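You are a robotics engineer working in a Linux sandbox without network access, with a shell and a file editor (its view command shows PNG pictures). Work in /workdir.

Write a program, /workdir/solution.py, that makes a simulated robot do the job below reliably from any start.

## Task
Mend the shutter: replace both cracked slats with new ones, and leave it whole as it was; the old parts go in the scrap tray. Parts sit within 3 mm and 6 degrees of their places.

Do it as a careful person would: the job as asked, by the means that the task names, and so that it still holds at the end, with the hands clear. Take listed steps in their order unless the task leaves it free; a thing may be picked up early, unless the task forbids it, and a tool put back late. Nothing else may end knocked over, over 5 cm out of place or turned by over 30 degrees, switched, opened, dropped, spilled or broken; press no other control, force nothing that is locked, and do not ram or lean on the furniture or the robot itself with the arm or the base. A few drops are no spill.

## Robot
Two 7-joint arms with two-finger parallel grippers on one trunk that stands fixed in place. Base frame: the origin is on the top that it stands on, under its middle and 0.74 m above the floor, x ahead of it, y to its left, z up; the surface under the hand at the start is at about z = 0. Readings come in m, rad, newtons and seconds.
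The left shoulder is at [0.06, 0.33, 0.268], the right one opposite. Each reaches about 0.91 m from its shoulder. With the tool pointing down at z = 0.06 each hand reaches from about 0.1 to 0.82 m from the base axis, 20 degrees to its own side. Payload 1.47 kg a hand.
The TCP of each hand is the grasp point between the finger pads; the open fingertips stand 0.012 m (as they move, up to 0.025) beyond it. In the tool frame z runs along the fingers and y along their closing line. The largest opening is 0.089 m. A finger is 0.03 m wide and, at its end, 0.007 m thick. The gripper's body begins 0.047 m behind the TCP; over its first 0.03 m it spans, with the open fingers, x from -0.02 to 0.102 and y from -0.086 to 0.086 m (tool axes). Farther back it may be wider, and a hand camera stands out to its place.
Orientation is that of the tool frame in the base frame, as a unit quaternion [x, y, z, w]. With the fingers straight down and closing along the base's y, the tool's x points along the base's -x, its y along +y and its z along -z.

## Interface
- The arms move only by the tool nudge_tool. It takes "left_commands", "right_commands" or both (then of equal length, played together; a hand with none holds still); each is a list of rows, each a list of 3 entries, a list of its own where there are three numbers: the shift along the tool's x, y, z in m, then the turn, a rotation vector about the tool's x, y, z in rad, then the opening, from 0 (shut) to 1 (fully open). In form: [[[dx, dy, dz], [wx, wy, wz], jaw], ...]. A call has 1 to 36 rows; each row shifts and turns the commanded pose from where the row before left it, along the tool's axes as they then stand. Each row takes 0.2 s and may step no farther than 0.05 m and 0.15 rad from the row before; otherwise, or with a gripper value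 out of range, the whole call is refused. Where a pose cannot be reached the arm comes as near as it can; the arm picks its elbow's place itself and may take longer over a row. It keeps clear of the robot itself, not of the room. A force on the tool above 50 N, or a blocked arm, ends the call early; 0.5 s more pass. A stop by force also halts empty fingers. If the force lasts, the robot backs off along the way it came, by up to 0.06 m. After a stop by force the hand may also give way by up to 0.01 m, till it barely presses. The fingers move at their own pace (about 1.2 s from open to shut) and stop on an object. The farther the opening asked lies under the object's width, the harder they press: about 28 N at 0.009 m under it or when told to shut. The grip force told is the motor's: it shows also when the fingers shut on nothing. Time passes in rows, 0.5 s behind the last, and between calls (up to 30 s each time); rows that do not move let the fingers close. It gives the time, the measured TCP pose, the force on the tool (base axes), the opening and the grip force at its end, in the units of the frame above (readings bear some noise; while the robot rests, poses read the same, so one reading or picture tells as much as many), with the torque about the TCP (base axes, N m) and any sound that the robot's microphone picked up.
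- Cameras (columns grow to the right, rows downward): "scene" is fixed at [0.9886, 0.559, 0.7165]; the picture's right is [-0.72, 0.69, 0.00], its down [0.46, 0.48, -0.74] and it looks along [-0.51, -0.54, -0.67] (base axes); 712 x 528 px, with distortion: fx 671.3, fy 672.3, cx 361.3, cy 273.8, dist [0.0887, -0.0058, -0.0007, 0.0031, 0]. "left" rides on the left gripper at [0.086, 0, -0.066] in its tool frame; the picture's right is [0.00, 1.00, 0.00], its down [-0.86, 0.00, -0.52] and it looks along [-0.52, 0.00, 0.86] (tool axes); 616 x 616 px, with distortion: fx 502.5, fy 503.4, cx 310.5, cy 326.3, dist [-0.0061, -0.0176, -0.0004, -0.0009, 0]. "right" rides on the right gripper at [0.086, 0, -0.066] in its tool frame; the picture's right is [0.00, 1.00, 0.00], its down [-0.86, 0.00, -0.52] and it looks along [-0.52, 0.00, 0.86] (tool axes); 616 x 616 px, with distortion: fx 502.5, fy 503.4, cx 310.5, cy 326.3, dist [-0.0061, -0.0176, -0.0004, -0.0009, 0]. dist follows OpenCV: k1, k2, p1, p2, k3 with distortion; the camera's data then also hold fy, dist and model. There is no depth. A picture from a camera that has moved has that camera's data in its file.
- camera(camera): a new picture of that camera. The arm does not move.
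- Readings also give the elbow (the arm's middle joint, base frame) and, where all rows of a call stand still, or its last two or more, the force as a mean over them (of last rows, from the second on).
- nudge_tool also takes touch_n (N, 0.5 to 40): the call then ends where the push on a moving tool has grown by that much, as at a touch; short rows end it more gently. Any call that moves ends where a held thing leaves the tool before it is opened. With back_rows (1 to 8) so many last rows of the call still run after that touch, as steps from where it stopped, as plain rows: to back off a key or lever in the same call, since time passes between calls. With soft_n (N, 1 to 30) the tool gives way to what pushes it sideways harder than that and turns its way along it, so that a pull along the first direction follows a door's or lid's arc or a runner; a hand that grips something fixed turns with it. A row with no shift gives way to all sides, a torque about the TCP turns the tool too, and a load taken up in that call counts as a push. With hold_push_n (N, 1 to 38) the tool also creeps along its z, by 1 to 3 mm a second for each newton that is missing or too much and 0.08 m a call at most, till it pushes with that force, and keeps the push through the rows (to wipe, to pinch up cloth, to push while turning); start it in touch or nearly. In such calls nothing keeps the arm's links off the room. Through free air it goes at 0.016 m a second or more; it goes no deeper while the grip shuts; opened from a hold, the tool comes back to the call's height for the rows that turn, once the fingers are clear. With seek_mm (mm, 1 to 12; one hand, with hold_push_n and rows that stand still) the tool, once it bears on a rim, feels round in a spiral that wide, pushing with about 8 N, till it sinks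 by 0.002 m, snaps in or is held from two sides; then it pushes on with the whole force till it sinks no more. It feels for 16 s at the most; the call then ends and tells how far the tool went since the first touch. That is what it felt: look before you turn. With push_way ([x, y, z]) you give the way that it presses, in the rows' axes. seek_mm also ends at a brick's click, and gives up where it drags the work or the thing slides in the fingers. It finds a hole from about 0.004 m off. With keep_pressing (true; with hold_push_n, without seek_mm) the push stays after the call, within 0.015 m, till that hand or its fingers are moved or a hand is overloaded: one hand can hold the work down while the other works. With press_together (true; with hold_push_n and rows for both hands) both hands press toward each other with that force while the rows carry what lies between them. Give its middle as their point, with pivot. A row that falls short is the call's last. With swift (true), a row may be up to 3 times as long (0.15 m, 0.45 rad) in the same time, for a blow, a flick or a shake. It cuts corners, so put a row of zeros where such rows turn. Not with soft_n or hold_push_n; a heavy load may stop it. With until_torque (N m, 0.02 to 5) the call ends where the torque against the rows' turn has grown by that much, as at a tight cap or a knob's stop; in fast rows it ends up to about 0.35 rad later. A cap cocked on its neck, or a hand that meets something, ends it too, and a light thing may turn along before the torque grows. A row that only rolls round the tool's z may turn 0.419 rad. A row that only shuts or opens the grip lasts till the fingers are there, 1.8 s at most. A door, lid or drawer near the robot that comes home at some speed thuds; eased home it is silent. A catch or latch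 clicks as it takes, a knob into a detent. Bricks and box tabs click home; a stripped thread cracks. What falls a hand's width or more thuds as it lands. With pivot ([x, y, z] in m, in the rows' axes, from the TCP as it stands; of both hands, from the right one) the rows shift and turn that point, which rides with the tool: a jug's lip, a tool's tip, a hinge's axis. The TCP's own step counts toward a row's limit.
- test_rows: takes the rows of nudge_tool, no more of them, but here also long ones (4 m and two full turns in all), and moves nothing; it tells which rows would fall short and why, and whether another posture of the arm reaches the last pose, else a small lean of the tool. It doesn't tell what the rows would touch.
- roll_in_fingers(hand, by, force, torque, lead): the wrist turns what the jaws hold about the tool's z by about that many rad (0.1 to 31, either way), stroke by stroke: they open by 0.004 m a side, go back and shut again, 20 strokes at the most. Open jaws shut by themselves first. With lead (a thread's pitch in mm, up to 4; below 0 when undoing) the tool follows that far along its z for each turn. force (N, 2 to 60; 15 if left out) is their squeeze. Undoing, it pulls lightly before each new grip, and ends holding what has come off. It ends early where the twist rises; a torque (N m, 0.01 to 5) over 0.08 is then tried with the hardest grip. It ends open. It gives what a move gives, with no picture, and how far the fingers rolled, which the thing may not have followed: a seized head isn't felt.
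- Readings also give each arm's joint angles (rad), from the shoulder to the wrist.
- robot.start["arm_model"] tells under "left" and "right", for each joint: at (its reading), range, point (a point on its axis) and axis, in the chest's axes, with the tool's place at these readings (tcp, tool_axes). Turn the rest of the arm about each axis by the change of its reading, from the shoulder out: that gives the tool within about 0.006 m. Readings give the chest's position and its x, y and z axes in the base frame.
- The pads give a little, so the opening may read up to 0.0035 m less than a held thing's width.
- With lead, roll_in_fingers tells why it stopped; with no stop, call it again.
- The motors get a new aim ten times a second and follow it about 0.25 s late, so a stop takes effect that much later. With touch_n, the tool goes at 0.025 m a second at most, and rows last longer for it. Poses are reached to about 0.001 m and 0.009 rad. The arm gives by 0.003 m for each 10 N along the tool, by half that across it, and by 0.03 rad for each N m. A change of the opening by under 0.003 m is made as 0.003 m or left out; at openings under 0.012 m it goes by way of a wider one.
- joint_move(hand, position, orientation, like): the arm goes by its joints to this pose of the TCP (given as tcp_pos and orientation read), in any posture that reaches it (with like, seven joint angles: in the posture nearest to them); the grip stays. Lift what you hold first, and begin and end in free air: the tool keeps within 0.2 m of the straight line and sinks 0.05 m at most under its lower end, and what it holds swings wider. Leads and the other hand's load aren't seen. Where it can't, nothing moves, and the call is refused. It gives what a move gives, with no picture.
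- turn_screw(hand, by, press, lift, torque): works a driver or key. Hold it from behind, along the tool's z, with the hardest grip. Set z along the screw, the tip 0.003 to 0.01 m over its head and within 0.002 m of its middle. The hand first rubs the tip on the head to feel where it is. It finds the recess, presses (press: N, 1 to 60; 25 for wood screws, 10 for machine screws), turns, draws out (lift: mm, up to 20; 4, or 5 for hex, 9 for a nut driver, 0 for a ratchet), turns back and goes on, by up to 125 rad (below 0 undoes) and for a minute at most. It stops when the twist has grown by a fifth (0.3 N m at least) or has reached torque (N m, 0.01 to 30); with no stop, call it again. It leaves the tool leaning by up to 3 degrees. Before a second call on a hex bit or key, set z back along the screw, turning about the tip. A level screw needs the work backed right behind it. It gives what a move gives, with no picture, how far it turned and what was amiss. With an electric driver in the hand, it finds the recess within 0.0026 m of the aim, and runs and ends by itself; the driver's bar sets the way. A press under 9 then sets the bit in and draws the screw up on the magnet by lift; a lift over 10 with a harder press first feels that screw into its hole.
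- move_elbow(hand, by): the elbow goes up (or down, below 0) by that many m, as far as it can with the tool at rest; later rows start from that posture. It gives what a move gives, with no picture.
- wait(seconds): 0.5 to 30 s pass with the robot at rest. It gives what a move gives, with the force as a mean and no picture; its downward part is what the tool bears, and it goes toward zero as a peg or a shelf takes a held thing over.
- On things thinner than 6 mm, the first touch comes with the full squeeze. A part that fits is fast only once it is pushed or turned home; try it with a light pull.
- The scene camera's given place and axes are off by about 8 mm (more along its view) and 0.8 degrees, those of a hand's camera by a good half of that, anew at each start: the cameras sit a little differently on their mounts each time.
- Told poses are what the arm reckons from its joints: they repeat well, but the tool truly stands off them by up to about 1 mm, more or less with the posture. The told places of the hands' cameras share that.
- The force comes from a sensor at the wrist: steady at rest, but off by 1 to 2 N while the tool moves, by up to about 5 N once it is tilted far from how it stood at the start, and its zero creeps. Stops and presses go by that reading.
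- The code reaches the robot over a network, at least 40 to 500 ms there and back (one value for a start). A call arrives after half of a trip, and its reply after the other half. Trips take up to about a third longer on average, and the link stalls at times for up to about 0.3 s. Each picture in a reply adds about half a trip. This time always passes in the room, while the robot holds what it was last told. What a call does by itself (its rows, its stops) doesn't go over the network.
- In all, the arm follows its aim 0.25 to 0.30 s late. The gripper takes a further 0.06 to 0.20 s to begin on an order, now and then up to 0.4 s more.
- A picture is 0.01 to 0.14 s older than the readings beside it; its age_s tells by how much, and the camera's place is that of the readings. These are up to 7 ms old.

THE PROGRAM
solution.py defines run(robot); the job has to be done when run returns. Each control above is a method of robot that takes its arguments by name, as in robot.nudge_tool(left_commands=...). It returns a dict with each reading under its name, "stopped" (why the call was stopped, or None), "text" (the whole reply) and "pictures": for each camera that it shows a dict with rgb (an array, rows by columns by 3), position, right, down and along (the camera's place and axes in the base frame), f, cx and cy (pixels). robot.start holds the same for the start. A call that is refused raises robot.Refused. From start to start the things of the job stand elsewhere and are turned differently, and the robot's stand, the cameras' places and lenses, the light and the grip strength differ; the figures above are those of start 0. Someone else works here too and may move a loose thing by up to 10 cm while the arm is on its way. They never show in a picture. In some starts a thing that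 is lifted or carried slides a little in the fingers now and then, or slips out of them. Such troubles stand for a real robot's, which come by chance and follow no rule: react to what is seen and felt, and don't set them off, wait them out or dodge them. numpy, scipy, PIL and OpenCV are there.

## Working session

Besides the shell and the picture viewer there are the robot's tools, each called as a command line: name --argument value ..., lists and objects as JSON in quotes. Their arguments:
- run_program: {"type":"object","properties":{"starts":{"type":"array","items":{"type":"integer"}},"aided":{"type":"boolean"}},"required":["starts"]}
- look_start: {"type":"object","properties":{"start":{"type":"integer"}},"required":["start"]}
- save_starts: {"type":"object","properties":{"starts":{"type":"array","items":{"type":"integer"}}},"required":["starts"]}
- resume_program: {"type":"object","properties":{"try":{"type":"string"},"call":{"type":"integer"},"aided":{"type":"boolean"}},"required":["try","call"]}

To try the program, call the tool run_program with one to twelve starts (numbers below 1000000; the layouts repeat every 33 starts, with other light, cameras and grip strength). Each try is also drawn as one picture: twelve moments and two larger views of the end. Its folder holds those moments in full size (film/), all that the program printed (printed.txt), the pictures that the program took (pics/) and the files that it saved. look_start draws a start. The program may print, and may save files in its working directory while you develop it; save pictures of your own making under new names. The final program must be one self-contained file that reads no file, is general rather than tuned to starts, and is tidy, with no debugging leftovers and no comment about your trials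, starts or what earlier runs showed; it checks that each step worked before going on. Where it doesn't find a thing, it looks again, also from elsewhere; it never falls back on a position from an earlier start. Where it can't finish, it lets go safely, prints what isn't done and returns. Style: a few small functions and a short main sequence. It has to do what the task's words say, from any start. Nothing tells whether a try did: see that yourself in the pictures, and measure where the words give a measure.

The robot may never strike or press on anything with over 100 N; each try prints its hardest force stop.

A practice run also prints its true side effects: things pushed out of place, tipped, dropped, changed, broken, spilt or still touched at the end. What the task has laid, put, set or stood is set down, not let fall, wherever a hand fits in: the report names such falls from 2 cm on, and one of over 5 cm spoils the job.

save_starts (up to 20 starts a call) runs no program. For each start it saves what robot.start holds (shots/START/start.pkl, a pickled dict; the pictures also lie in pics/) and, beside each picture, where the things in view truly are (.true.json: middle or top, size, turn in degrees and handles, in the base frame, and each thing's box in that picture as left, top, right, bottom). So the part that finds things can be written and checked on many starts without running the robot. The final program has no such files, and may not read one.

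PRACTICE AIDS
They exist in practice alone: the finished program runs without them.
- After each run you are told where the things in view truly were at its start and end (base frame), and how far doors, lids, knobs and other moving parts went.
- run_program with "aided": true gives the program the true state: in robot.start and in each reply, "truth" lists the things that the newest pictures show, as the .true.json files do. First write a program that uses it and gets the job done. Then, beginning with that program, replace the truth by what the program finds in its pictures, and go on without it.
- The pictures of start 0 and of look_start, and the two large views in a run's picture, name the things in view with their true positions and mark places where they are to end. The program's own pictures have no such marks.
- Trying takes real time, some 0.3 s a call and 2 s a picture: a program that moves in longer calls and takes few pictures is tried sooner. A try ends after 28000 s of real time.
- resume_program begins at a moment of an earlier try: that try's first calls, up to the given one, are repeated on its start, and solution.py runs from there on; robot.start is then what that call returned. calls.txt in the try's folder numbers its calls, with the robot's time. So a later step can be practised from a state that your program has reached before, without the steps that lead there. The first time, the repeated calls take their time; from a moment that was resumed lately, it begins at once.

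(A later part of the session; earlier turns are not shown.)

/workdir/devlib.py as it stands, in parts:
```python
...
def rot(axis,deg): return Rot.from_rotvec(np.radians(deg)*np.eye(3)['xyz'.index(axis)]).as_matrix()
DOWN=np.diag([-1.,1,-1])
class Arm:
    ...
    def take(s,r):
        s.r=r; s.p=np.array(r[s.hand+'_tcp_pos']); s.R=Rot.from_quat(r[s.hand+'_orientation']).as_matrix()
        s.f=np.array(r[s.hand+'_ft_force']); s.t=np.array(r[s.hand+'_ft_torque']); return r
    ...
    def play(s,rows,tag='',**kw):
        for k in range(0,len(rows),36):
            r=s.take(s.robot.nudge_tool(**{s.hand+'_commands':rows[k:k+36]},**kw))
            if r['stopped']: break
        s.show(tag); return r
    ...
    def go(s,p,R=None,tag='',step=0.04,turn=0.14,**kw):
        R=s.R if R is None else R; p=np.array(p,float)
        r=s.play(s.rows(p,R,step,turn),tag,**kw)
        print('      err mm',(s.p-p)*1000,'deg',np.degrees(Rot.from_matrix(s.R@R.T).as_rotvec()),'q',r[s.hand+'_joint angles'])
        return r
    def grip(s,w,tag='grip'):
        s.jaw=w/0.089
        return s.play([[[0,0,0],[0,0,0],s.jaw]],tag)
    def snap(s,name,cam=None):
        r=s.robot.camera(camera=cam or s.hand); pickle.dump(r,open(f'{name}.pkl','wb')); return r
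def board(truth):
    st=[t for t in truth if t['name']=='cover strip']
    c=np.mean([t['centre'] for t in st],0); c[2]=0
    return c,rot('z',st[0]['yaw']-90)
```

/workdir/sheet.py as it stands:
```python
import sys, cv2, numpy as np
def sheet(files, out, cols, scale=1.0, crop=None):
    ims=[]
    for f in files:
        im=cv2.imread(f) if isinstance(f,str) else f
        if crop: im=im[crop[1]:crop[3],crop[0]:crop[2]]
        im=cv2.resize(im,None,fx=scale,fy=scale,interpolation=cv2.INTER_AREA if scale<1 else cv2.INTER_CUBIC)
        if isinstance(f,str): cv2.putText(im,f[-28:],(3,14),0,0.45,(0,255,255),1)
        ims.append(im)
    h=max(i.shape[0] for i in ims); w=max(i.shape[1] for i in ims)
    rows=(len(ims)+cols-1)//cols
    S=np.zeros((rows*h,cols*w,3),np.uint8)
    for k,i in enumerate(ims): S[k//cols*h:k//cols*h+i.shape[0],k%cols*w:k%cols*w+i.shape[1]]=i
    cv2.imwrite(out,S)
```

View /workdir/v/a.png

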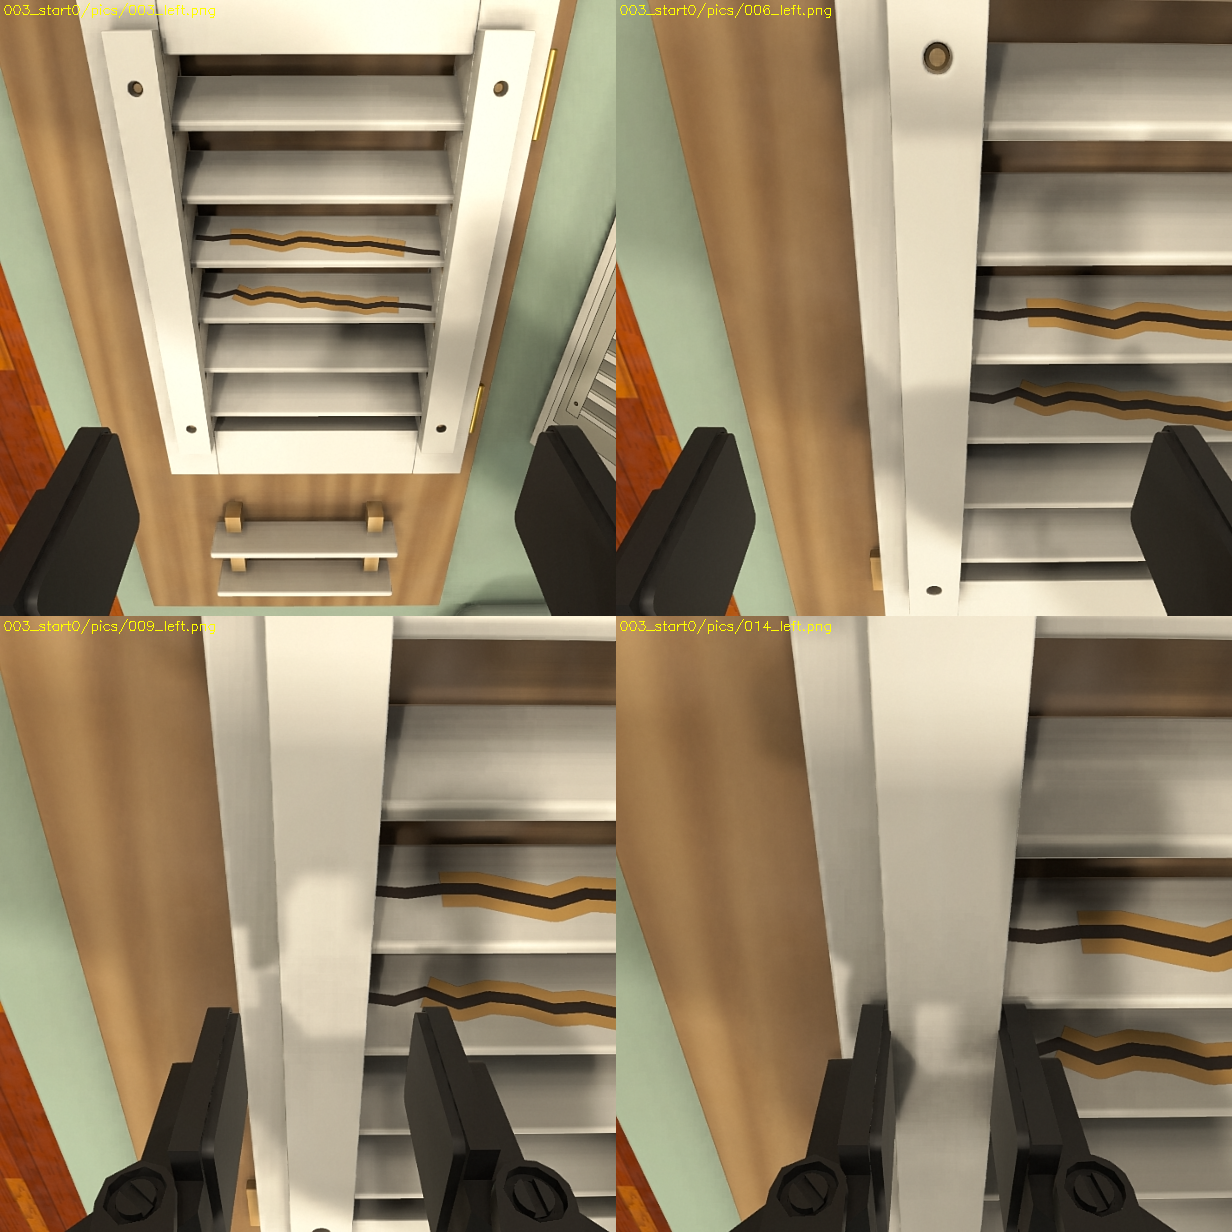

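```bash
cd /workdir; cat > solution.py <<'E'
import sys; sys.path.insert(0,'/workdir')
from devlib import *
def run(robot):
    T=robot.start['truth']
    c,B=board(T); W=lambda *a: c+B@np.array(a)
    L=Arm(robot,'left'); Rr=Arm(robot,'right')
    Rp=B@rot('x',30)@DOWN
    print('tool z',Rp[:,2])
    Rs=B@rot('z',90)@DOWN
    Rr.grip(0.0)
    for side,vput in ((1,-0.21),(-1,0.21)):
        Rr.go(W(0.05*side,-0.16,0.14),Rp,'rover')
        Rr.go(W(0.05*side,-0.158,0.078),Rp,'rnear')
        Rr.go(W(0.05*side,-0.158,0.06),Rp,'rtouch',step=0.004,touch_n=4)
        Rr.go(Rr.p-[0,0,0.005],Rp,'rpress',step=0.002)
        L.take(Rr.r)
        L.grip(0.04)
        L.go(W(0.089*side,0.0,0.16),Rs,'over')
        L.go(W(0.089*side,0,0.073),Rs,'down')
        L.grip(0.0); L.snap('s3','scene')
        for k in range(14):
            L.play([[[0,0,-0.0015],[0,0,0],0]],'pull')
            print('     R',L.r['right_ft_force'],L.r['right_tcp_pos'],[l for l in L.r['text'].split('\n') if 'sound' in l or 'hear' in l])
        L.snap('a4'); L.snap('s4','scene')
        L.go(L.p+[0,0,0.03],Rs,'up')
        Rr.take(L.r); Rr.go(Rr.p+[0,0,0.05],Rp,'rup'); Rr.go(W(0,-0.42,0.25),Rp,'raway'); L.take(Rr.r)
        Rl=B@rot('z',180)@DOWN
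        L.go(W(0.02,vput,0.12),Rl,'carry')
        L.go(W(0.02,vput,0.045),Rl,'low')
        L.go(W(0.02,vput,0.03),Rl,'set',step=0.003,touch_n=3)
        L.grip(0.034)
        L.go(W(0.02,vput,0.16),Rl,'up'); L.snap('b')
        Rr.take(L.r)
    Rr.go(W(0,-0.42,0.25),Rp,'raway'); L.take(Rr.r)
    L.grip(0.089)
    L.go(W(0,-0.05,0.26),Rs,'over'); L.snap('c0')
    L.go(W(0.06,0.02,0.10),Rs,'close'); L.snap('c1')
    L.go(W(0,0.0,0.12),B@rot('z',180)@DOWN,'close'); L.snap('c2')
    L.go(W(0,0.05,0.12),B@rot('x',-35)@rot('z',180)@DOWN,'close'); L.snap('c3')
    L.snap('s5','scene')
E
```

```text
(no output)
```

run_program --starts '[0]' --aided true

```text
start 0: the program ran to its end; ended at 97 s after 80 calls; force stops 1, the hardest at 54 N; side effects: none; picture: runs/004_start0/film.png
truly, at the start (base frame, m): shutter slat middle [0.485, -0.04, 0.03], turned 90.0 degrees; shutter slat middle [0.485, 0.0, 0.03], turned 90.0 degrees; shutter slat middle [0.495, 0.33, 0.032], turned -174.0 degrees; shutter slat middle [0.495, 0.39, 0.032], turned -174.0 degrees; shutter slat middle [0.485, 0.12, 0.03], turned 90.0 degrees; shutter slat middle [0.485, 0.16, 0.03], turned 90.0 degrees; cover strip middle [0.574, 0.06, 0.053], turned 90.0 degrees; cover strip middle [0.396, 0.06, 0.053], turned 90.0 degrees; cracked slat middle [0.485, 0.04, 0.03], turned 90.0 degrees; cracked slat middle [0.485, 0.08, 0.03], turned 90.0 degrees; scrap tray top [0.495, -0.25, 0.014], turned 90.0 degrees; scrap tray middle [0.495, -0.25, 0.023], turned 90.0 degrees; shutter frame middle [0.483, 0.06, 0.033], turned 90.0 degrees; shutter leaflet middle [0.189, 0.032, 0.133], turned 87.0 degrees; shutter work board middle [0.505, 0.06, 0.014], turned 90.0 degrees
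truly, at the end (base frame, m): shutter slat middle [0.486, -0.04, 0.029], turned 90.0 degrees; shutter slat middle [0.486, 0.0, 0.03], turned 90.0 degrees; shutter slat middle [0.495, 0.33, 0.032], turned -173.0 degrees; shutter slat middle [0.495, 0.39, 0.032], turned -173.0 degrees; shutter slat middle [0.486, 0.12, 0.03], turned 90.0 degrees; shutter slat middle [0.486, 0.16, 0.03], turned 90.0 degrees; cover strip middle [0.506, -0.151, 0.017], turned -180.0 degrees; cover strip middle [0.506, 0.27, 0.017], turned 180.0 degrees; cracked slat middle [0.486, 0.04, 0.03], turned 90.0 degrees; cracked slat middle [0.486, 0.08, 0.03], turned 90.0 degrees; scrap tray top [0.495, -0.25, 0.014], turned 90.0 degrees; shutter frame middle [0.483, 0.06, 0.033], turned 90.0 degrees; shutter work board middle [0.505, 0.06, 0.014], turned 90.0 degrees; scrap tray middle [0.495, -0.25, 0.023], turned 90.0 degrees; shutter leaflet middle [0.189, 0.032, 0.133], turned 87.0 degrees
19, 2.087, -0.463, 1.306, -2.834]
carry        t=77.7 p=[0.5047 0.2703 0.1204] f=[0.3 0.3 0. ] tq=[-0.06  0.03  0.01] o=0.0241 g=27.9 stop=None pics=[]
      err mm [-0.3  0.3  0.4] deg [ 0.      0.     -0.1146] q [1.346, 0.25, -1.237, 2.267, 0.325, 0.819, -0.108]
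low          t=78.8 p=[0.5047 0.2705 0.0444] f=[0.6 0.5 0.1] tq=[-0.07  0.08  0.  ] o=0.0241 g=28.1 stop=None pics=[]
      err mm [-0.3  0.5 -0.6] deg [0.     0.     0.4584] q [1.11, 0.449, -0.967, 2.293, 0.609, 0.674, -0.297]
set          t=80.4 p=[0.5057 0.2696 0.0367] f=[0.2 0.4 0.5] tq=[-0.05  0.09  0.  ] o=0.0241 g=28.3 stop=stopped in row 5 (left hand): the force on the tool changed by as much as was asked; the commanded pose now lies on the row's line, as far along as the tool got pics=[]
      err mm [ 0.7 -0.4  6.7] deg [ 0.      0.     -0.1146] q [1.084, 0.469, -0.934, 2.288, 0.632, 0.661, -0.319]
grip         t=81.7 p=[0.5049 0.2704 0.0366] f=[0.2 0.3 0.3] tq=[-0.05  0.02  0.01] o=0.0338 g=0.0 stop=None pics=[]
up           t=83.2 p=[0.5051 0.2684 0.1599] f=[ 0.1 -0.1  0.5] tq=[0.   0.02 0.  ] o=0.0338 g=0.1 stop=None pics=[]
      err mm [ 0.1 -1.6 -0.1] deg [-0.     -0.1146 -0.1146] q [1.536, 0.098, -1.417, 2.229, 0.124, 0.901, 0.04]
raway        t=84.3 p=[ 0.4851 -0.3601  0.2507] f=[-0.4  0.   0.2] tq=[-0.02 -0.05 -0.03] o=0.0 g=19.8 stop=None pics=[]
      err mm [ 0.1 -0.1  0.7] deg [-0.0929  0.0593 -0.2214] q [1.398, -1.002, -1.319, 2.084, -0.461, 1.309, -2.836]
grip         t=86.2 p=[0.5053 0.2693 0.1603] f=[0.2 0.3 0.1] tq=[-0.04  0.02  0.01] o=0.0889 g=0.0 stop=None pics=[]
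over         t=89.6 p=[0.4855 0.0104 0.2596] f=[0.1 0.5 0.2] tq=[-0.07  0.01  0.  ] o=0.0889 g=0.0 stop=None pics=[]
      err mm [ 0.5  0.4 -0.4] deg [-0.081  0.081  0.   ] q [1.475, 0.305, -0.956, 1.707, 0.264, 1.265, -1.112]
close        t=91.5 p=[0.5456 0.0808 0.1007] f=[0.  0.1 0.5] tq=[-0.02 -0.03  0.  ] o=0.0889 g=0.1 stop=None pics=[]
      err mm [0.6 0.8 0.7] deg [ 0.081  -0.2429  0.4049] q [1.215, 0.564, -0.843, 1.878, 0.517, 0.932, -1.435]
close        t=94.9 p=[0.4843 0.0607 0.1194] f=[ 0.   0.6 -0.4] tq=[-0.08 -0.02  0.01] o=0.0889 g=0.0 stop=None pics=[]
      err mm [-0.7  0.7 -0.6] deg [ 0.2292 -0.2292  0.1146] q [1.669, 0.613, -1.234, 2.028, 0.693, 1.009, 0.087]
close        t=96.8 p=[0.485  0.1084 0.1201] f=[1.1 0.6 0.5] tq=[-0.03  0.12 -0.1 ] o=0.0889 g=0.0 stop=None pics=[]
      err mm [ 0.  -1.6  0.1] deg [-0.2754  0.0059 -0.3623] q [1.33, 0.295, -1.103, 2.274, 1.161, 0.965, -0.565]
```

```bash
cd /workdir; grep -v "err mm" runs/004_start0/printed.txt | cut -c1-210 | sed 's/stop=None pics=\[\]//' | head -95; python3 -c "
from sheet import *
import glob
F=sorted(glob.glob('runs/004_start0/pics/0*[0-9]_left.png'));print(F)
sheet(F[-4:],'v/a.png',2,1.0)
"
```

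```text
tool z [ 0.     0.5   -0.866]
grip         t=2.1 p=[ 0.4272 -0.1789  0.2976] f=[ 0.1 -0.1  0.1] tq=[0.02 0.01 0.  ] o=0.0 g=20.3 
rover        t=4.0 p=[ 0.5346 -0.0989  0.1403] f=[0.  0.  0.1] tq=[-0.01 -0.01 -0.01] o=0.0 g=20.0 
rnear        t=5.1 p=[ 0.5359 -0.0995  0.0771] f=[0.2 0.  0.2] tq=[-0.02  0.01  0.  ] o=0.0 g=19.8 
rtouch       t=6.6 p=[ 0.5349 -0.098   0.0693] f=[-0.2 -0.7  0.6] tq=[ 0.04 -0.02 -0.01] o=0.0 g=19.8 stop=stopped in row 5 (right hand): the force on the tool changed by as much as was asked; the commanded pos
rpress       t=7.9 p=[ 0.5353 -0.0977  0.0693] f=[-4.3 -2.7 12.3] tq=[ 0.01 -0.03 -0.09] o=0.0 g=19.9 
grip         t=9.7 p=[0.3915 0.2473 0.3094] f=[ 0.2 -0.1  0.2] tq=[ 0.01  0.02 -0.01] o=0.0396 g=0.0 
over         t=13.1 p=[0.5734 0.0593 0.1588] f=[0.1 0.1 0.1] tq=[-0.02  0.    0.01] o=0.0396 g=0.1 
down         t=14.4 p=[0.5746 0.0603 0.0732] f=[0.2 0.1 0.5] tq=[-0.02  0.01  0.  ] o=0.0396 g=0.1 
grip         t=15.9 p=[0.5742 0.0604 0.073 ] f=[-0.1  0.   0.4] tq=[0.   0.05 0.  ] o=0.0241 g=28.1 
pull         t=17.0 p=[0.5742 0.0604 0.073 ] f=[ 1.3 -0.5 -2.5] tq=[-0.02  0.02  0.  ] o=0.0241 g=28.0 
     R [-3.9, -2.8, 11.9] [0.5354, -0.0977, 0.0693] []
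pull         t=17.9 p=[0.5741 0.0605 0.073 ] f=[ 2.7 -0.9 -6.4] tq=[-0.06 -0.03  0.02] o=0.0241 g=28.1 
     R [-3.6, -2.6, 11.9] [0.5354, -0.0975, 0.0693] []
pull         t=18.8 p=[0.5741 0.0605 0.0781] f=[ 0.   0.  -0.6] tq=[0.01 0.01 0.01] o=0.0241 g=27.6 
     R [-3.2, -2.0, 11.4] [0.5354, -0.097, 0.0694] ['heard: pop']
pull         t=19.7 p=[0.5741 0.0604 0.0785] f=[ 0.3  0.  -0.4] tq=[ 0.03  0.05 -0.01] o=0.0241 g=28.4 
     R [-3.4, -2.0, 11.5] [0.5354, -0.097, 0.0694] []
pull         t=20.6 p=[0.574  0.0604 0.0806] f=[ 0.1  0.  -0.5] tq=[-0.01  0.02  0.  ] o=0.0241 g=27.9 
     R [-3.2, -1.9, 11.4] [0.5354, -0.097, 0.0694] []
pull         t=21.5 p=[0.574  0.0605 0.0815] f=[ 0.1  0.  -0.4] tq=[ 0.    0.01 -0.01] o=0.0241 g=27.4 
     R [-3.3, -2.0, 11.3] [0.5354, -0.097, 0.0694] []
pull         t=22.4 p=[0.5738 0.0604 0.0834] f=[ 0.   0.2 -0.4] tq=[-0.02  0.    0.  ] o=0.0241 g=27.7 
     R [-3.1, -2.0, 11.4] [0.5354, -0.097, 0.0694] []
pull         t=23.3 p=[0.5739 0.0604 0.0843] f=[ 0.1 -0.1 -0.4] tq=[0.02 0.01 0.  ] o=0.0241 g=28.3 
     R [-3.3, -1.9, 11.5] [0.5354, -0.097, 0.0694] []
pull         t=24.2 p=[0.5738 0.0604 0.0866] f=[-0.2  0.2 -0.5] tq=[-0.04 -0.03  0.  ] o=0.0241 g=27.8 
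     R [-3.3, -2.0, 11.3] [0.5354, -0.097, 0.0694] []
pull         t=25.1 p=[0.5737 0.0607 0.0875] f=[ 0.1  0.1 -0.5] tq=[-0.02  0.01  0.  ] o=0.0241 g=27.9 
     R [-3.1, -2.0, 11.2] [0.5354, -0.097, 0.0694] []
pull         t=26.0 p=[0.5744 0.0597 0.0897] f=[ 0.1  0.1 -0.4] tq=[-0.02  0.01 -0.01] o=0.0241 g=28.3 
     R [-3.2, -2.0, 11.4] [0.5354, -0.097, 0.0694] []
pull         t=26.9 p=[0.5745 0.0599 0.0916] f=[-0.1  0.  -0.4] tq=[ 0.   -0.01  0.  ] o=0.0241 g=28.0 
     R [-3.0, -1.7, 10.8] [0.5355, -0.097, 0.0694] []
pull         t=27.8 p=[0.5744 0.06   0.0924] f=[-0.1  0.  -0.4] tq=[ 0.   -0.02  0.  ] o=0.0241 g=28.3 
     R [-3.2, -1.9, 11.4] [0.5355, -0.097, 0.0694] []
pull         t=28.7 p=[0.5747 0.0607 0.094 ] f=[ 0.   0.  -0.5] tq=[ 0.   -0.01  0.  ] o=0.0241 g=28.2 
     R [-3.1, -1.9, 11.2] [0.5355, -0.097, 0.0694] []
up           t=30.2 p=[0.5738 0.0609 0.1235] f=[ 0.   0.  -0.3] tq=[ 0.   -0.01  0.  ] o=0.0241 g=28.0 
rup          t=31.3 p=[ 0.535  -0.0988  0.1143] f=[-0.2 -0.6  0.1] tq=[ 0.06 -0.04 -0.03] o=0.0 g=19.7 
raway        t=33.6 p=[ 0.4856 -0.3593  0.2494] f=[-0.3  0.   0.1] tq=[ 0.   -0.04 -0.03] o=0.0 g=20.1 
carry        t=36.7 p=[ 0.5053 -0.1503  0.121 ] f=[ 0.3  0.3 -0.1] tq=[-0.05  0.04  0.  ] o=0.0241 g=27.9 
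low          t=38.0 p=[ 0.5052 -0.1501  0.0448] f=[-0.1  0.3 -0.5] tq=[-0.04 -0.01  0.01] o=0.0241 g=28.0 
set          t=39.6 p=[ 0.5055 -0.1507  0.037 ] f=[0.3 0.2 0.8] tq=[ 0.   -0.09  0.01] o=0.0241 g=27.7 stop=stopped in row 5 (left hand): the force on the tool changed by as much as was asked; the commanded pos
grip         t=40.7 p=[ 0.5048 -0.1502  0.0371] f=[-0.1  0.1  0.4] tq=[-0.02 -0.02  0.  ] o=0.0338 g=0.0 
up           t=42.4 p=[ 0.5045 -0.151   0.1601] f=[-0.2  0.   0.1] tq=[ 0.01 -0.04  0.01] o=0.0338 g=0.1 
rover        t=45.0 p=[ 0.453  -0.1339  0.1519] f=[-2.8  4.3 -0.6] tq=[-0.31 -0.22 -0.16] o=0.0 g=20.1 stop=stopped in row 8 (left hand): the force on the tool passed its limit at 54 N (the readings are from af
rnear        t=46.5 p=[ 0.4398 -0.1062  0.0767] f=[ 0.1 -0.4  0.3] tq=[0.03 0.01 0.  ] o=0.0 g=20.1 
rtouch       t=48.0 p=[ 0.4375 -0.1021  0.0697] f=[-0.5  0.   1.2] tq=[ 0.04 -0.02 -0.02] o=0.0 g=20.5 stop=stopped in row 4 (right hand): the force on the tool changed by as much as was asked; the commanded po
rpress       t=49.3 p=[ 0.438  -0.1027  0.0693] f=[-4.4 -4.1 13.2] tq=[0.02 0.02 0.01] o=0.0 g=20.5 
grip         t=50.4 p=[ 0.5139 -0.1182  0.1448] f=[ 0.2 -0.1  0.2] tq=[0.01 0.03 0.01] o=0.04 g=0.0 
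over         t=53.5 p=[0.3955 0.0598 0.1603] f=[ 0.3 -0.1  0.1] tq=[0.02 0.03 0.  ] o=0.04 g=0.1 
down         t=54.8 p=[0.3968 0.0605 0.0726] f=[0.4 0.4 0.3] tq=[-0.07  0.05  0.  ] o=0.04 g=0.0 
grip         t=56.7 p=[0.3958 0.0605 0.0722] f=[-1.8 -0.5  0.1] tq=[ 0.    0.09 -0.01] o=0.0241 g=27.5 
pull         t=57.9 p=[0.396  0.0604 0.0722] f=[-0.5  0.3 -5.1] tq=[-0.02  0.08 -0.02] o=0.0241 g=27.2 
     R [-5.7, 0.6, 13.0] [0.4362, -0.1002, 0.0692] []
pull         t=58.8 p=[0.3971 0.06   0.0761] f=[-0.7  1.  -0.6] tq=[-0.01  0.04 -0.03] o=0.0241 g=27.9 
     R [-5.4, 0.7, 12.7] [0.4366, -0.1003, 0.0693] ['heard: pop']
pull         t=59.6 p=[0.3967 0.06   0.0773] f=[ 0.4  0.1 -0.3] tq=[ 0.03  0.04 -0.01] o=0.0241 g=27.9 
     R [-5.3, 0.7, 12.5] [0.4366, -0.1003, 0.0693] []
pull         t=60.5 p=[0.3964 0.0598 0.0785] f=[ 0.3  0.1 -0.3] tq=[ 0.02  0.05 -0.01] o=0.0241 g=27.9 
     R [-5.1, 0.7, 12.6] [0.4366, -0.1003, 0.0693] []
pull         t=61.5 p=[0.3966 0.0602 0.0803] f=[ 0.   0.  -0.4] tq=[ 0.01 -0.01 -0.01] o=0.0241 g=27.7 
     R [-5.1, 0.5, 12.5] [0.4366, -0.1003, 0.0693] []
pull         t=62.3 p=[0.3964 0.0601 0.0812] f=[-0.1  0.1 -0.2] tq=[-0.01 -0.02  0.  ] o=0.0241 g=28.1 
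     R [-5.3, 0.6, 12.7] [0.4366, -0.1003, 0.0693] []
pull         t=63.2 p=[0.3966 0.0602 0.0835] f=[ 0.2 -0.1 -0.1] tq=[0.01 0.01 0.  ] o=0.0241 g=27.5 
     R [-5.1, 0.8, 12.4] [0.4366, -0.1003, 0.0693] []
pull         t=64.1 p=[0.3963 0.0601 0.0842] f=[ 0.1 -0.1 -0.2] tq=[ 0.    0.   -0.01] o=0.0241 g=28.1 
     R [-5.1, 0.7, 12.6] [0.4366, -0.1003, 0.0693] []
pull         t=65.1 p=[0.3965 0.0601 0.0863] f=[ 0.1  0.2 -0.3] tq=[-0.04  0.    0.  ] o=0.0241 g=27.7 
     R [-5.2, 0.6, 12.6] [0.4366, -0.1003, 0.0693] []
pull         t=66.2 p=[0.3964 0.0601 0.0873] f=[-0.1  0.3 -0.3] tq=[-0.05 -0.01  0.  ] o=0.0241 g=28.1 
     R [-5.1, 0.7, 12.5] [0.4366, -0.1003, 0.0693] []
pull         t=67.1 p=[0.3964 0.0601 0.0895] f=[0.4 0.3 0. ] tq=[-0.05  0.06  0.  ] o=0.0241 g=27.5 
     R [-5.1, 0.9, 12.6] [0.4367, -0.1003, 0.0693] []
pull         t=68.0 p=[0.3967 0.0602 0.0911] f=[ 0.4 -0.2  0. ] tq=[ 0.02  0.05 -0.01] o=0.0241 g=27.8 
     R [-5.1, 0.5, 12.9] [0.4367, -0.1003, 0.0693] []
pull         t=68.9 p=[0.3966 0.0604 0.0922] f=[ 0.2  0.2 -0.2] tq=[-0.04  0.03 -0.01] o=0.0241 g=27.4 
     R [-5.1, 0.7, 12.5] [0.4367, -0.1003, 0.0693] []
pull         t=69.8 p=[0.3963 0.0603 0.094 ] f=[ 0.4  0.  -0.4] tq=[-0.01  0.05  0.  ] o=0.0241 g=27.4 
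     R [-4.9, 0.7, 12.4] [0.4367, -0.1003, 0.0693] []
up           t=71.2 p=[0.3965 0.0605 0.1238] f=[ 0.4  0.5 -0.1] tq=[-0.09  0.05 -0.01] o=0.0241 g=28.4 
rup          t=72.3 p=[ 0.438  -0.1032  0.1143] f=[-0.3 -0.6  0.4] tq=[ 0.05 -0.06 -0.03] o=0.0 g=20.4 
raway        t=74.6 p=[ 0.4846 -0.3594  0.2496] f=[-0.1  0.2  0.3] tq=[-0.05 -0.02 -0.01] o=0.0 g=19.9 
carry        t=77.7 p=[0.5047 0.2703 0.1204] f=[0.3 0.3 0. ] tq=[-0.06  0.03  0.01] o=0.0241 g=27.9 
low          t=78.8 p=[0.5047 0.2705 0.0444] f=[0.6 0.5 0.1] tq=[-0.07  0.08  0.  ] o=0.0241 g=28.1 
set          t=80.4 p=[0.5057 0.2696 0.0367] f=[0.2 0.4 0.5] tq=[-0.05  0.09  0.  ] o=0.0241 g=28.3 stop=stopped in row 5 (left hand): the force on the tool changed by as much as was asked; the commanded pose n
grip         t=81.7 p=[0.5049 0.2704 0.0366] f=[0.2 0.3 0.3] tq=[-0.05  0.02  0.01] o=0.0338 g=0.0 
up           t=83.2 p=[0.5051 0.2684 0.1599] f=[ 0.1 -0.1  0.5] tq=[0.   0.02 0.  ] o=0.0338 g=0.1 
raway        t=84.3 p=[ 0.4851 -0.3601  0.2507] f=[-0.4  0.   0.2] tq=[-0.02 -0.05 -0.03] o=0.0 g=19.8 
grip         t=86.2 p=[0.5053 0.2693 0.1603] f=[0.2 0.3 0.1] tq=[-0.04  0.02  0.01] o=0.0889 g=0.0 
over         t=89.6 p=[0.4855 0.0104 0.2596] f=[0.1 0.5 0.2] tq=[-0.07  0.01  0.  ] o=0.0889 g=0.0 
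close        t=91.5 p=[0.5456 0.0808 0.1007] f=[0.  0.1 0.5] tq=[-0.02 -0.03  0.  ] o=0.0889 g=0.1 
close        t=94.9 p=[0.4843 0.0607 0.1194] f=[ 0.   0.6 -0.4] tq=[-0.08 -0.02  0.01] o=0.0889 g=0.0 
['runs/004_start0/pics/000_left.png', 'runs/004_start0/pics/029_left.png', 'runs/004_start0/pics/041_left.png', 'runs/004_start0/pics/069_left.png', 'runs/004_start0/pics/081_left.png', 'runs/004_start0/pics/086_left.png', 'runs/004_start0/pics/088_left.png', 'runs/004_start0/pics/091_left.png', 'runs/004_start0/pics/093_left.png']
```

View /workdir/v/a.png

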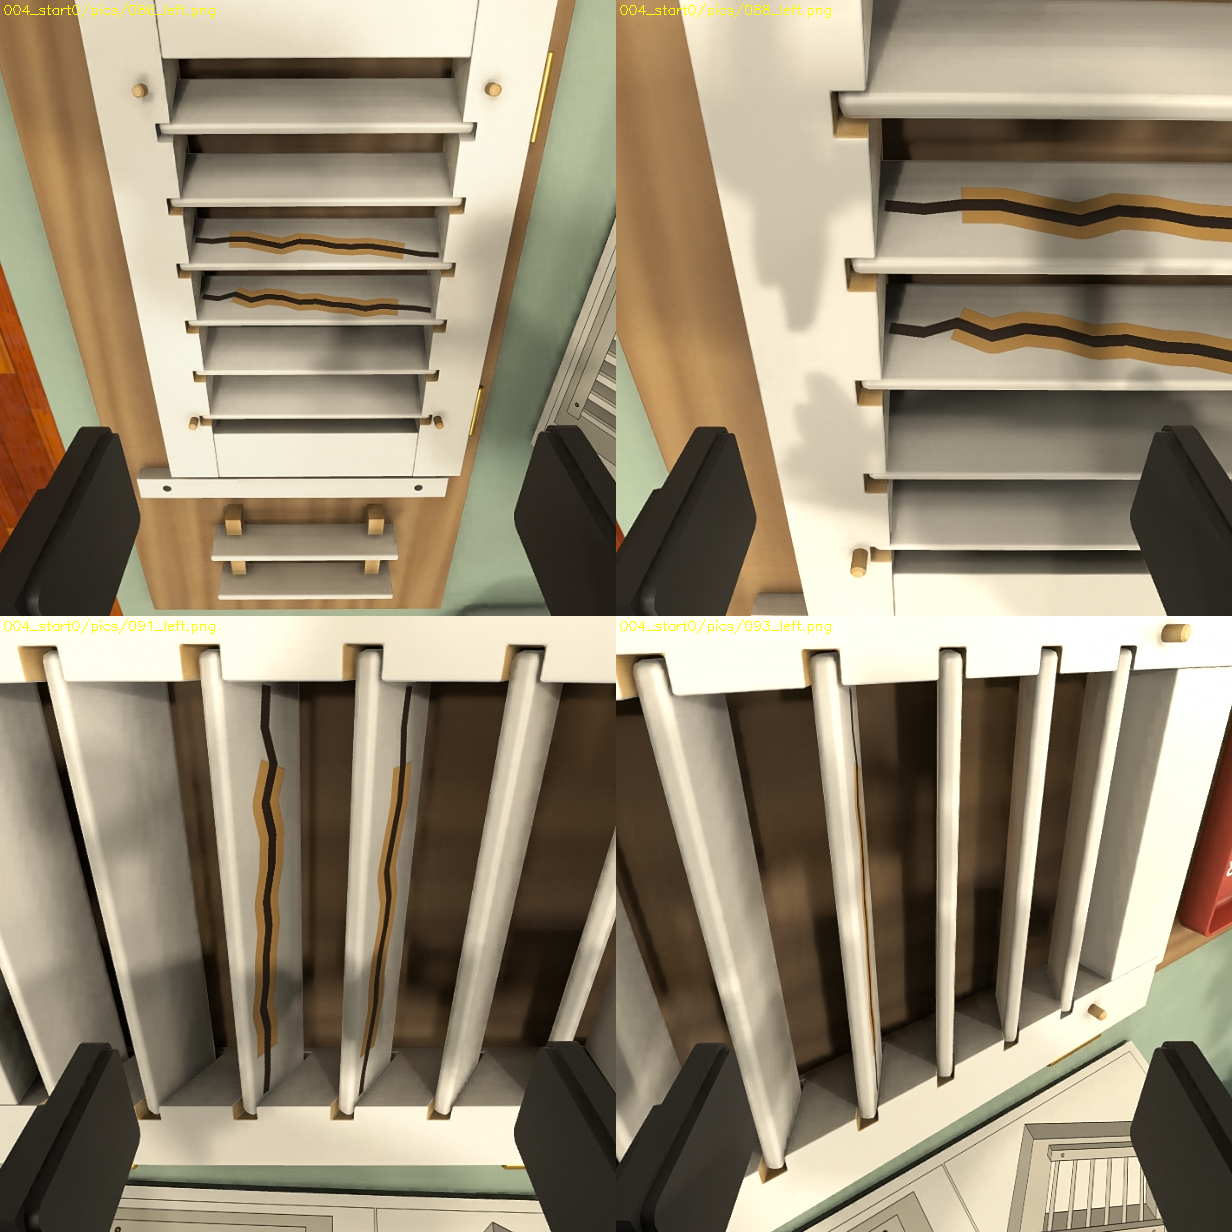

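```bash
cd /workdir; python3 -c "
from sheet import *
a=cv2.imread('runs/004_start0/pics/093_left.png');b=cv2.imread('runs/004_start0/pics/091_left.png');c=cv2.imread('runs/004_start0/pics/088_left.png');d=cv2.imread('runs/003_start0/pics/006_left.png')
sheet([a[0:120,170:370],a[410:530,200:400],b[0:120,300:500],c[70:190,180:380],c[490:610,180:380],d[0:120,220:420]],'v/a.png',2,3.5)
"
```

```text
(no output)
```

View /workdir/v/a.png

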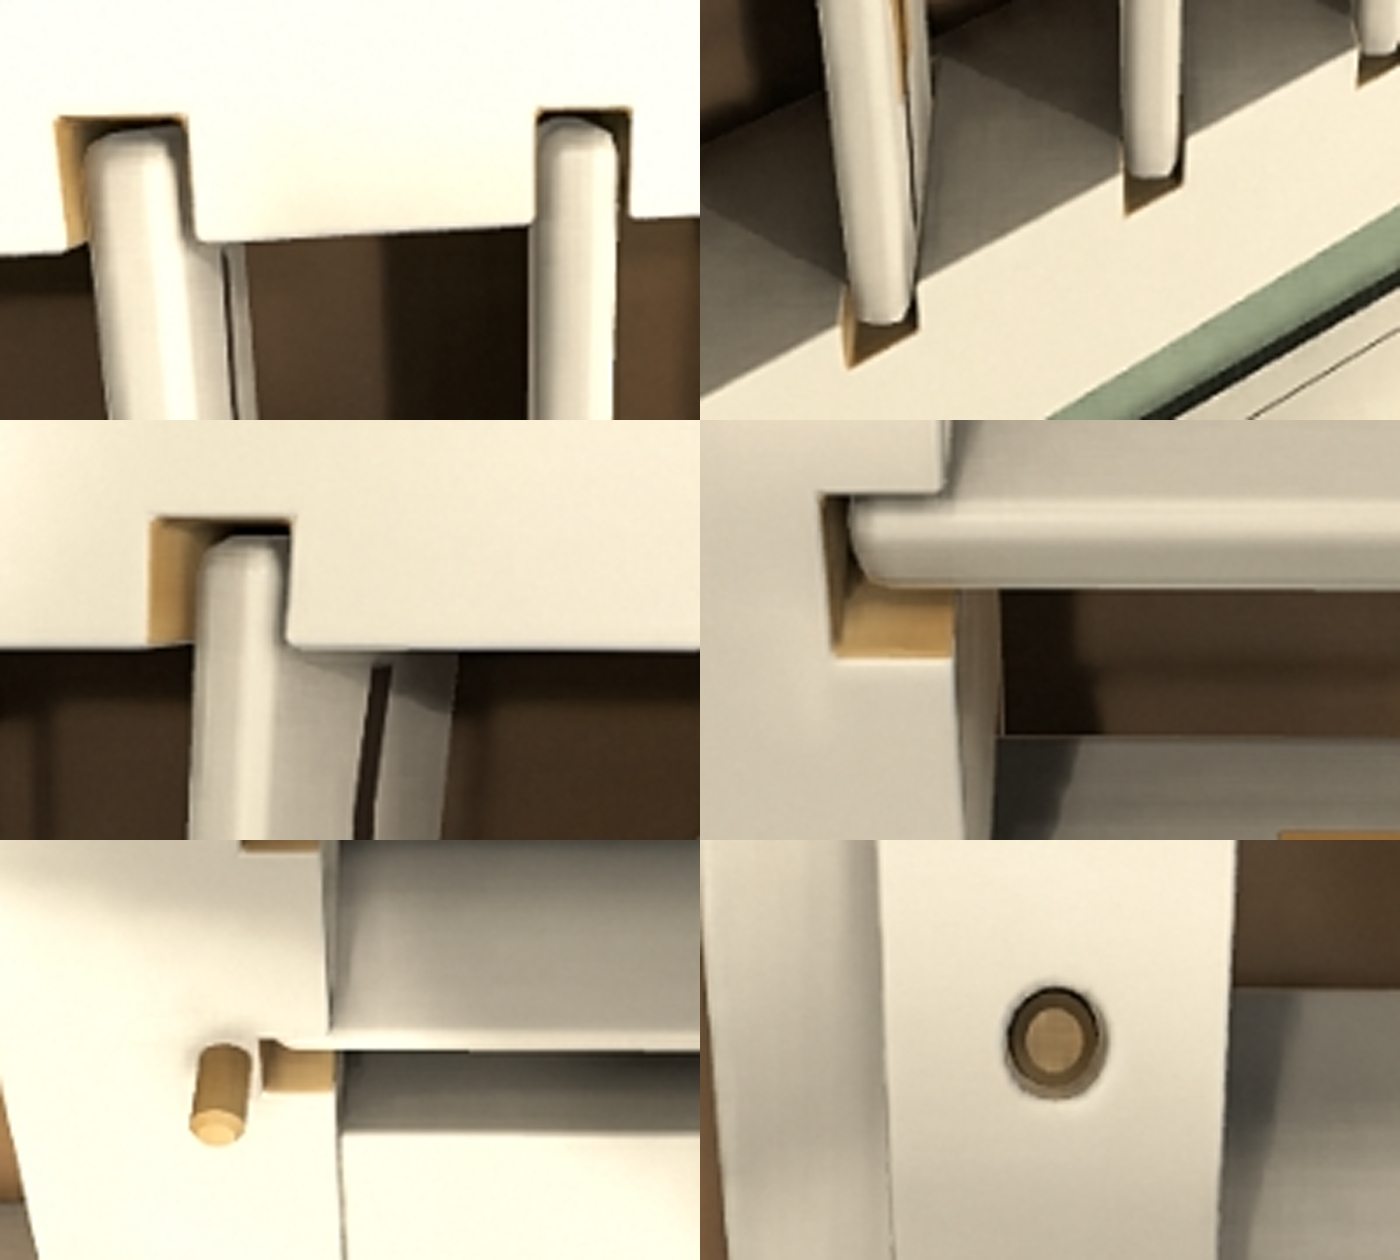

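```bash
cd /workdir; cat > devlib.py <<'E'
import numpy as np, pickle
from scipy.spatial.transform import Rotation as Rot
np.set_printoptions(precision=4,suppress=True,linewidth=200)
def rot(axis,deg): return Rot.from_rotvec(np.radians(deg)*np.eye(3)['xyz'.index(axis)]).as_matrix()
DOWN=np.diag([-1.,1,-1])
class Arm:
    def __init__(s,robot,hand):
        s.robot=robot; s.hand=hand; s.take(robot.start); s.jaw=min(1,s.r[hand+'_opening']/0.089)
        s.ap,s.aR=s.p.copy(),s.R.copy(); s.n=0
    def take(s,r):
        s.r=r; s.p=np.array(r[s.hand+'_tcp_pos']); s.R=Rot.from_quat(r[s.hand+'_orientation']).as_matrix()
        s.f=np.array(r[s.hand+'_ft_force']); s.t=np.array(r[s.hand+'_ft_torque']); return r
    def rows(s,p,R,step=0.04,turn=0.14):
        w=Rot.from_matrix(s.aR.T@R).as_rotvec(); d=p-s.ap
        n=int(max(1,np.ceil(np.linalg.norm(d)/step),np.ceil(np.linalg.norm(w)/turn)))
        return [[(Rot.from_rotvec(w*k/n).as_matrix().T@s.aR.T@d/n).tolist(),(w/n).tolist(),s.jaw] for k in range(n)]
    def play(s,rows,**kw):
        for k in range(0,len(rows),36):
            r=s.take(s.robot.nudge_tool(**{s.hand+'_commands':rows[k:k+36]},**kw))
            if r['stopped']: break
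        return r
    def show(s,tag):
        r=s.r
        extra=[l for l in r['text'].split('\n') if ':' not in l or l.split(':')[0] not in r and not l.startswith(('left joints','right joints','stopped'))]
        print(f"{tag:9s}{s.hand[0]} t={r['time_s']:.0f} p={s.p} e={np.round((s.p-s.ap)*1000,1)} a={np.round(np.degrees(Rot.from_matrix(s.R@s.aR.T).as_rotvec()),1)} f={s.f} tq={s.t} o={r[s.hand+'_opening']} {r.get('heard','')} {(r['stopped'] or '')[:150]} {extra or ''}")
    def go(s,p,R=None,tag='',step=0.04,turn=0.14,**kw):
        R=s.aR if R is None else R; p=np.array(p,float); p0=s.ap
        r=s.play(s.rows(p,R,step,turn),**kw)
        s.ap,s.aR=p,R
        if r['stopped']:
            if 'as much as was asked' in r['stopped']:
                d=(p-p0)/np.linalg.norm(p-p0); s.ap=p0+d*((s.p-p0)@d)
            else: s.ap,s.aR=s.p.copy(),s.R.copy()
        s.show(tag); return r
    def along(s,dz,tag='',**kw): return s.go(s.ap+s.aR[:,2]*dz,None,tag,**kw)
    def grip(s,w,tag='grip'):
        s.jaw=w/0.089
        s.play([[[0,0,0],[0,0,0],s.jaw]]); s.show(tag)
    def snap(s,name,cam=None):
        r=s.robot.camera(camera=cam or s.hand); pickle.dump(r,open(f'{name}.pkl','wb')); return r
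def board(truth):
    st=[t for t in truth if t['name']=='cover strip']
    c=np.mean([t['centre'] for t in st],0); c[2]=0
    return c,rot('z',st[0]['yaw']-90)
E
cat > solution.py <<'E'
import sys; sys.path.insert(0,'/workdir')
from devlib import *
def run(robot):
    T=robot.start['truth']
    c,B=board(T); W=lambda *a: c+B@np.array(a)
    L=Arm(robot,'left'); Rr=Arm(robot,'right')
    Rp=B@rot('x',30)@DOWN
    Y=lambda a,t=0: B@rot('x',-t)@rot('z',a)@DOWN
    park=np.array([0.45,-0.45,0.3])
    Rr.jaw=0; Rr.go(park,None,'park')
    L.go(W(0,-0.03,0.28),Y(90),'v0'); L.snap('v0')
    L.go(W(0.03,0.0,0.26),Y(180),'v1'); L.snap('v1')
    L.go(W(0.03,0.12,0.2),Y(180,35),'v2'); L.snap('v2')
    L.go(W(0,0.03,0.28),Y(225),'v3'); L.snap('v3')
    L.go(W(0,0.03,0.26),Y(270),'v3'); L.snap('v4')
    for side,vput in ((1,-0.21),(-1,0.21)):
        L.jaw=0.04/0.089
        L.go(W(0.089*side,0.04,0.14),Y(270),'over'); L.snap(f'so{side}')
        Rr.go(W(0.0,-0.16,0.14),Rp,'rover')
        Rr.go(W(0.0,-0.158,0.078),Rp,'rnear')
        Rr.go(W(0.0,-0.158,0.06),Rp,'rtouch',step=0.004,touch_n=4)
        Rr.go(Rr.ap-[0,0,0.007],Rp,'rpress',step=0.002)
        L.go(W(0.089*side,0.04,0.073),None,'down')
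        L.grip(0.0)
        L.along(-0.02,'pull',step=0.002)
        L.snap(f'sh{side}')
        Rr.go(Rr.ap+[0,0,0.08],Rp,'rup'); Rr.go(park,DOWN,'raway')
        L.go(W(0.06,vput,0.10),Y(180),'carry')
        L.go(W(0.06,vput,0.045),None,'low')
        L.go(W(0.06,vput,0.03),None,'set',step=0.003,touch_n=3)
        L.grip(0.034)
        L.go(W(0.06,vput,0.16),None,'up'); L.snap(f'sl{side}')
    Rt=Y(180,35); w=-Rt[:,2]
    for k,v in enumerate((-0.02,0.02)):
        L.jaw=0.022/0.089
        g=W(0,v,0.03)+w*0.020
        L.go(g+w*0.06,Rt,'pre'); L.snap(f'op{k}')
        L.along(0.03,'in1')
        L.along(0.03,'in',touch_n=5,step=0.005)
        L.grip(0); 
        L.along(-0.06,'out',step=0.005); L.snap(f'oh{k}')
        L.go(W(0.01,-0.27+0.0,0.095),Rt,'carry'); L.snap(f'ot{k}')
        L.go(W(0.01,-0.315+0.05*k,0.06),Rt,'low')
        L.go(W(0.01,-0.315+0.05*k,0.03),Rt,'set',step=0.004,touch_n=3)
        L.grip(0.022)
        L.along(-0.08,'back'); L.snap(f'ob{k}')
    for k,(v,vr) in enumerate(((-0.02,0.27),(0.02,0.33))):
        L.jaw=0.03/0.089
        L.go(W(0.02,0.3,0.22),Y(180),'rack'); L.snap(f'nr{k}')
        L.go(W(0.01,vr,0.11),Y(180),'pre'); L.snap(f'np{k}')
        L.go(W(0.01,vr,0.052),None,'down',step=0.02)
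        L.grip(0)
        L.along(-0.055,'lift',step=0.01); L.snap(f'nh{k}')
        g=W(0,v,0.03)+w*0.020
        L.go(g+w*0.06,Rt,'carry'); L.snap(f'ni{k}')
        L.along(0.018,'in1'); L.snap(f'nj{k}')
        L.along(0.046,'in',touch_n=5,step=0.004); L.snap(f'nk{k}')
        L.grip(0.022)
        L.along(-0.07,'back'); L.snap(f'nl{k}')
    for side,vput in ((-1,0.21),(1,-0.21)):
        L.jaw=0.036/0.089
        L.go(W(0.06,vput,0.14),Y(180),'over'); L.snap(f'pp{side}')
        L.go(W(0.06,vput,0.0375),None,'down',step=0.02)
        L.grip(0); L.along(-0.06,'lift',step=0.02); L.snap(f'ph{side}')
        L.go(W(0.065*side,0.04,0.095),Y(270),'carry'); L.snap(f'pi{side}')
        L.go(W(0.089*side,0.04,0.086),None,'over'); L.snap(f'pj{side}')
        L.along(0.016,'touch',touch_n=4,step=0.003); L.snap(f'pk{side}')
        for i in range(5): L.along(0.002,'press')
        L.along(-0.010,'relax'); L.along(-0.0015,'pull')
        L.grip(0.04); L.along(-0.07,'up'); L.snap(f'pl{side}')
    L.go(W(0,0.03,0.26),Y(270),'end'); L.snap('end')
E
```

```text
(no output)
```

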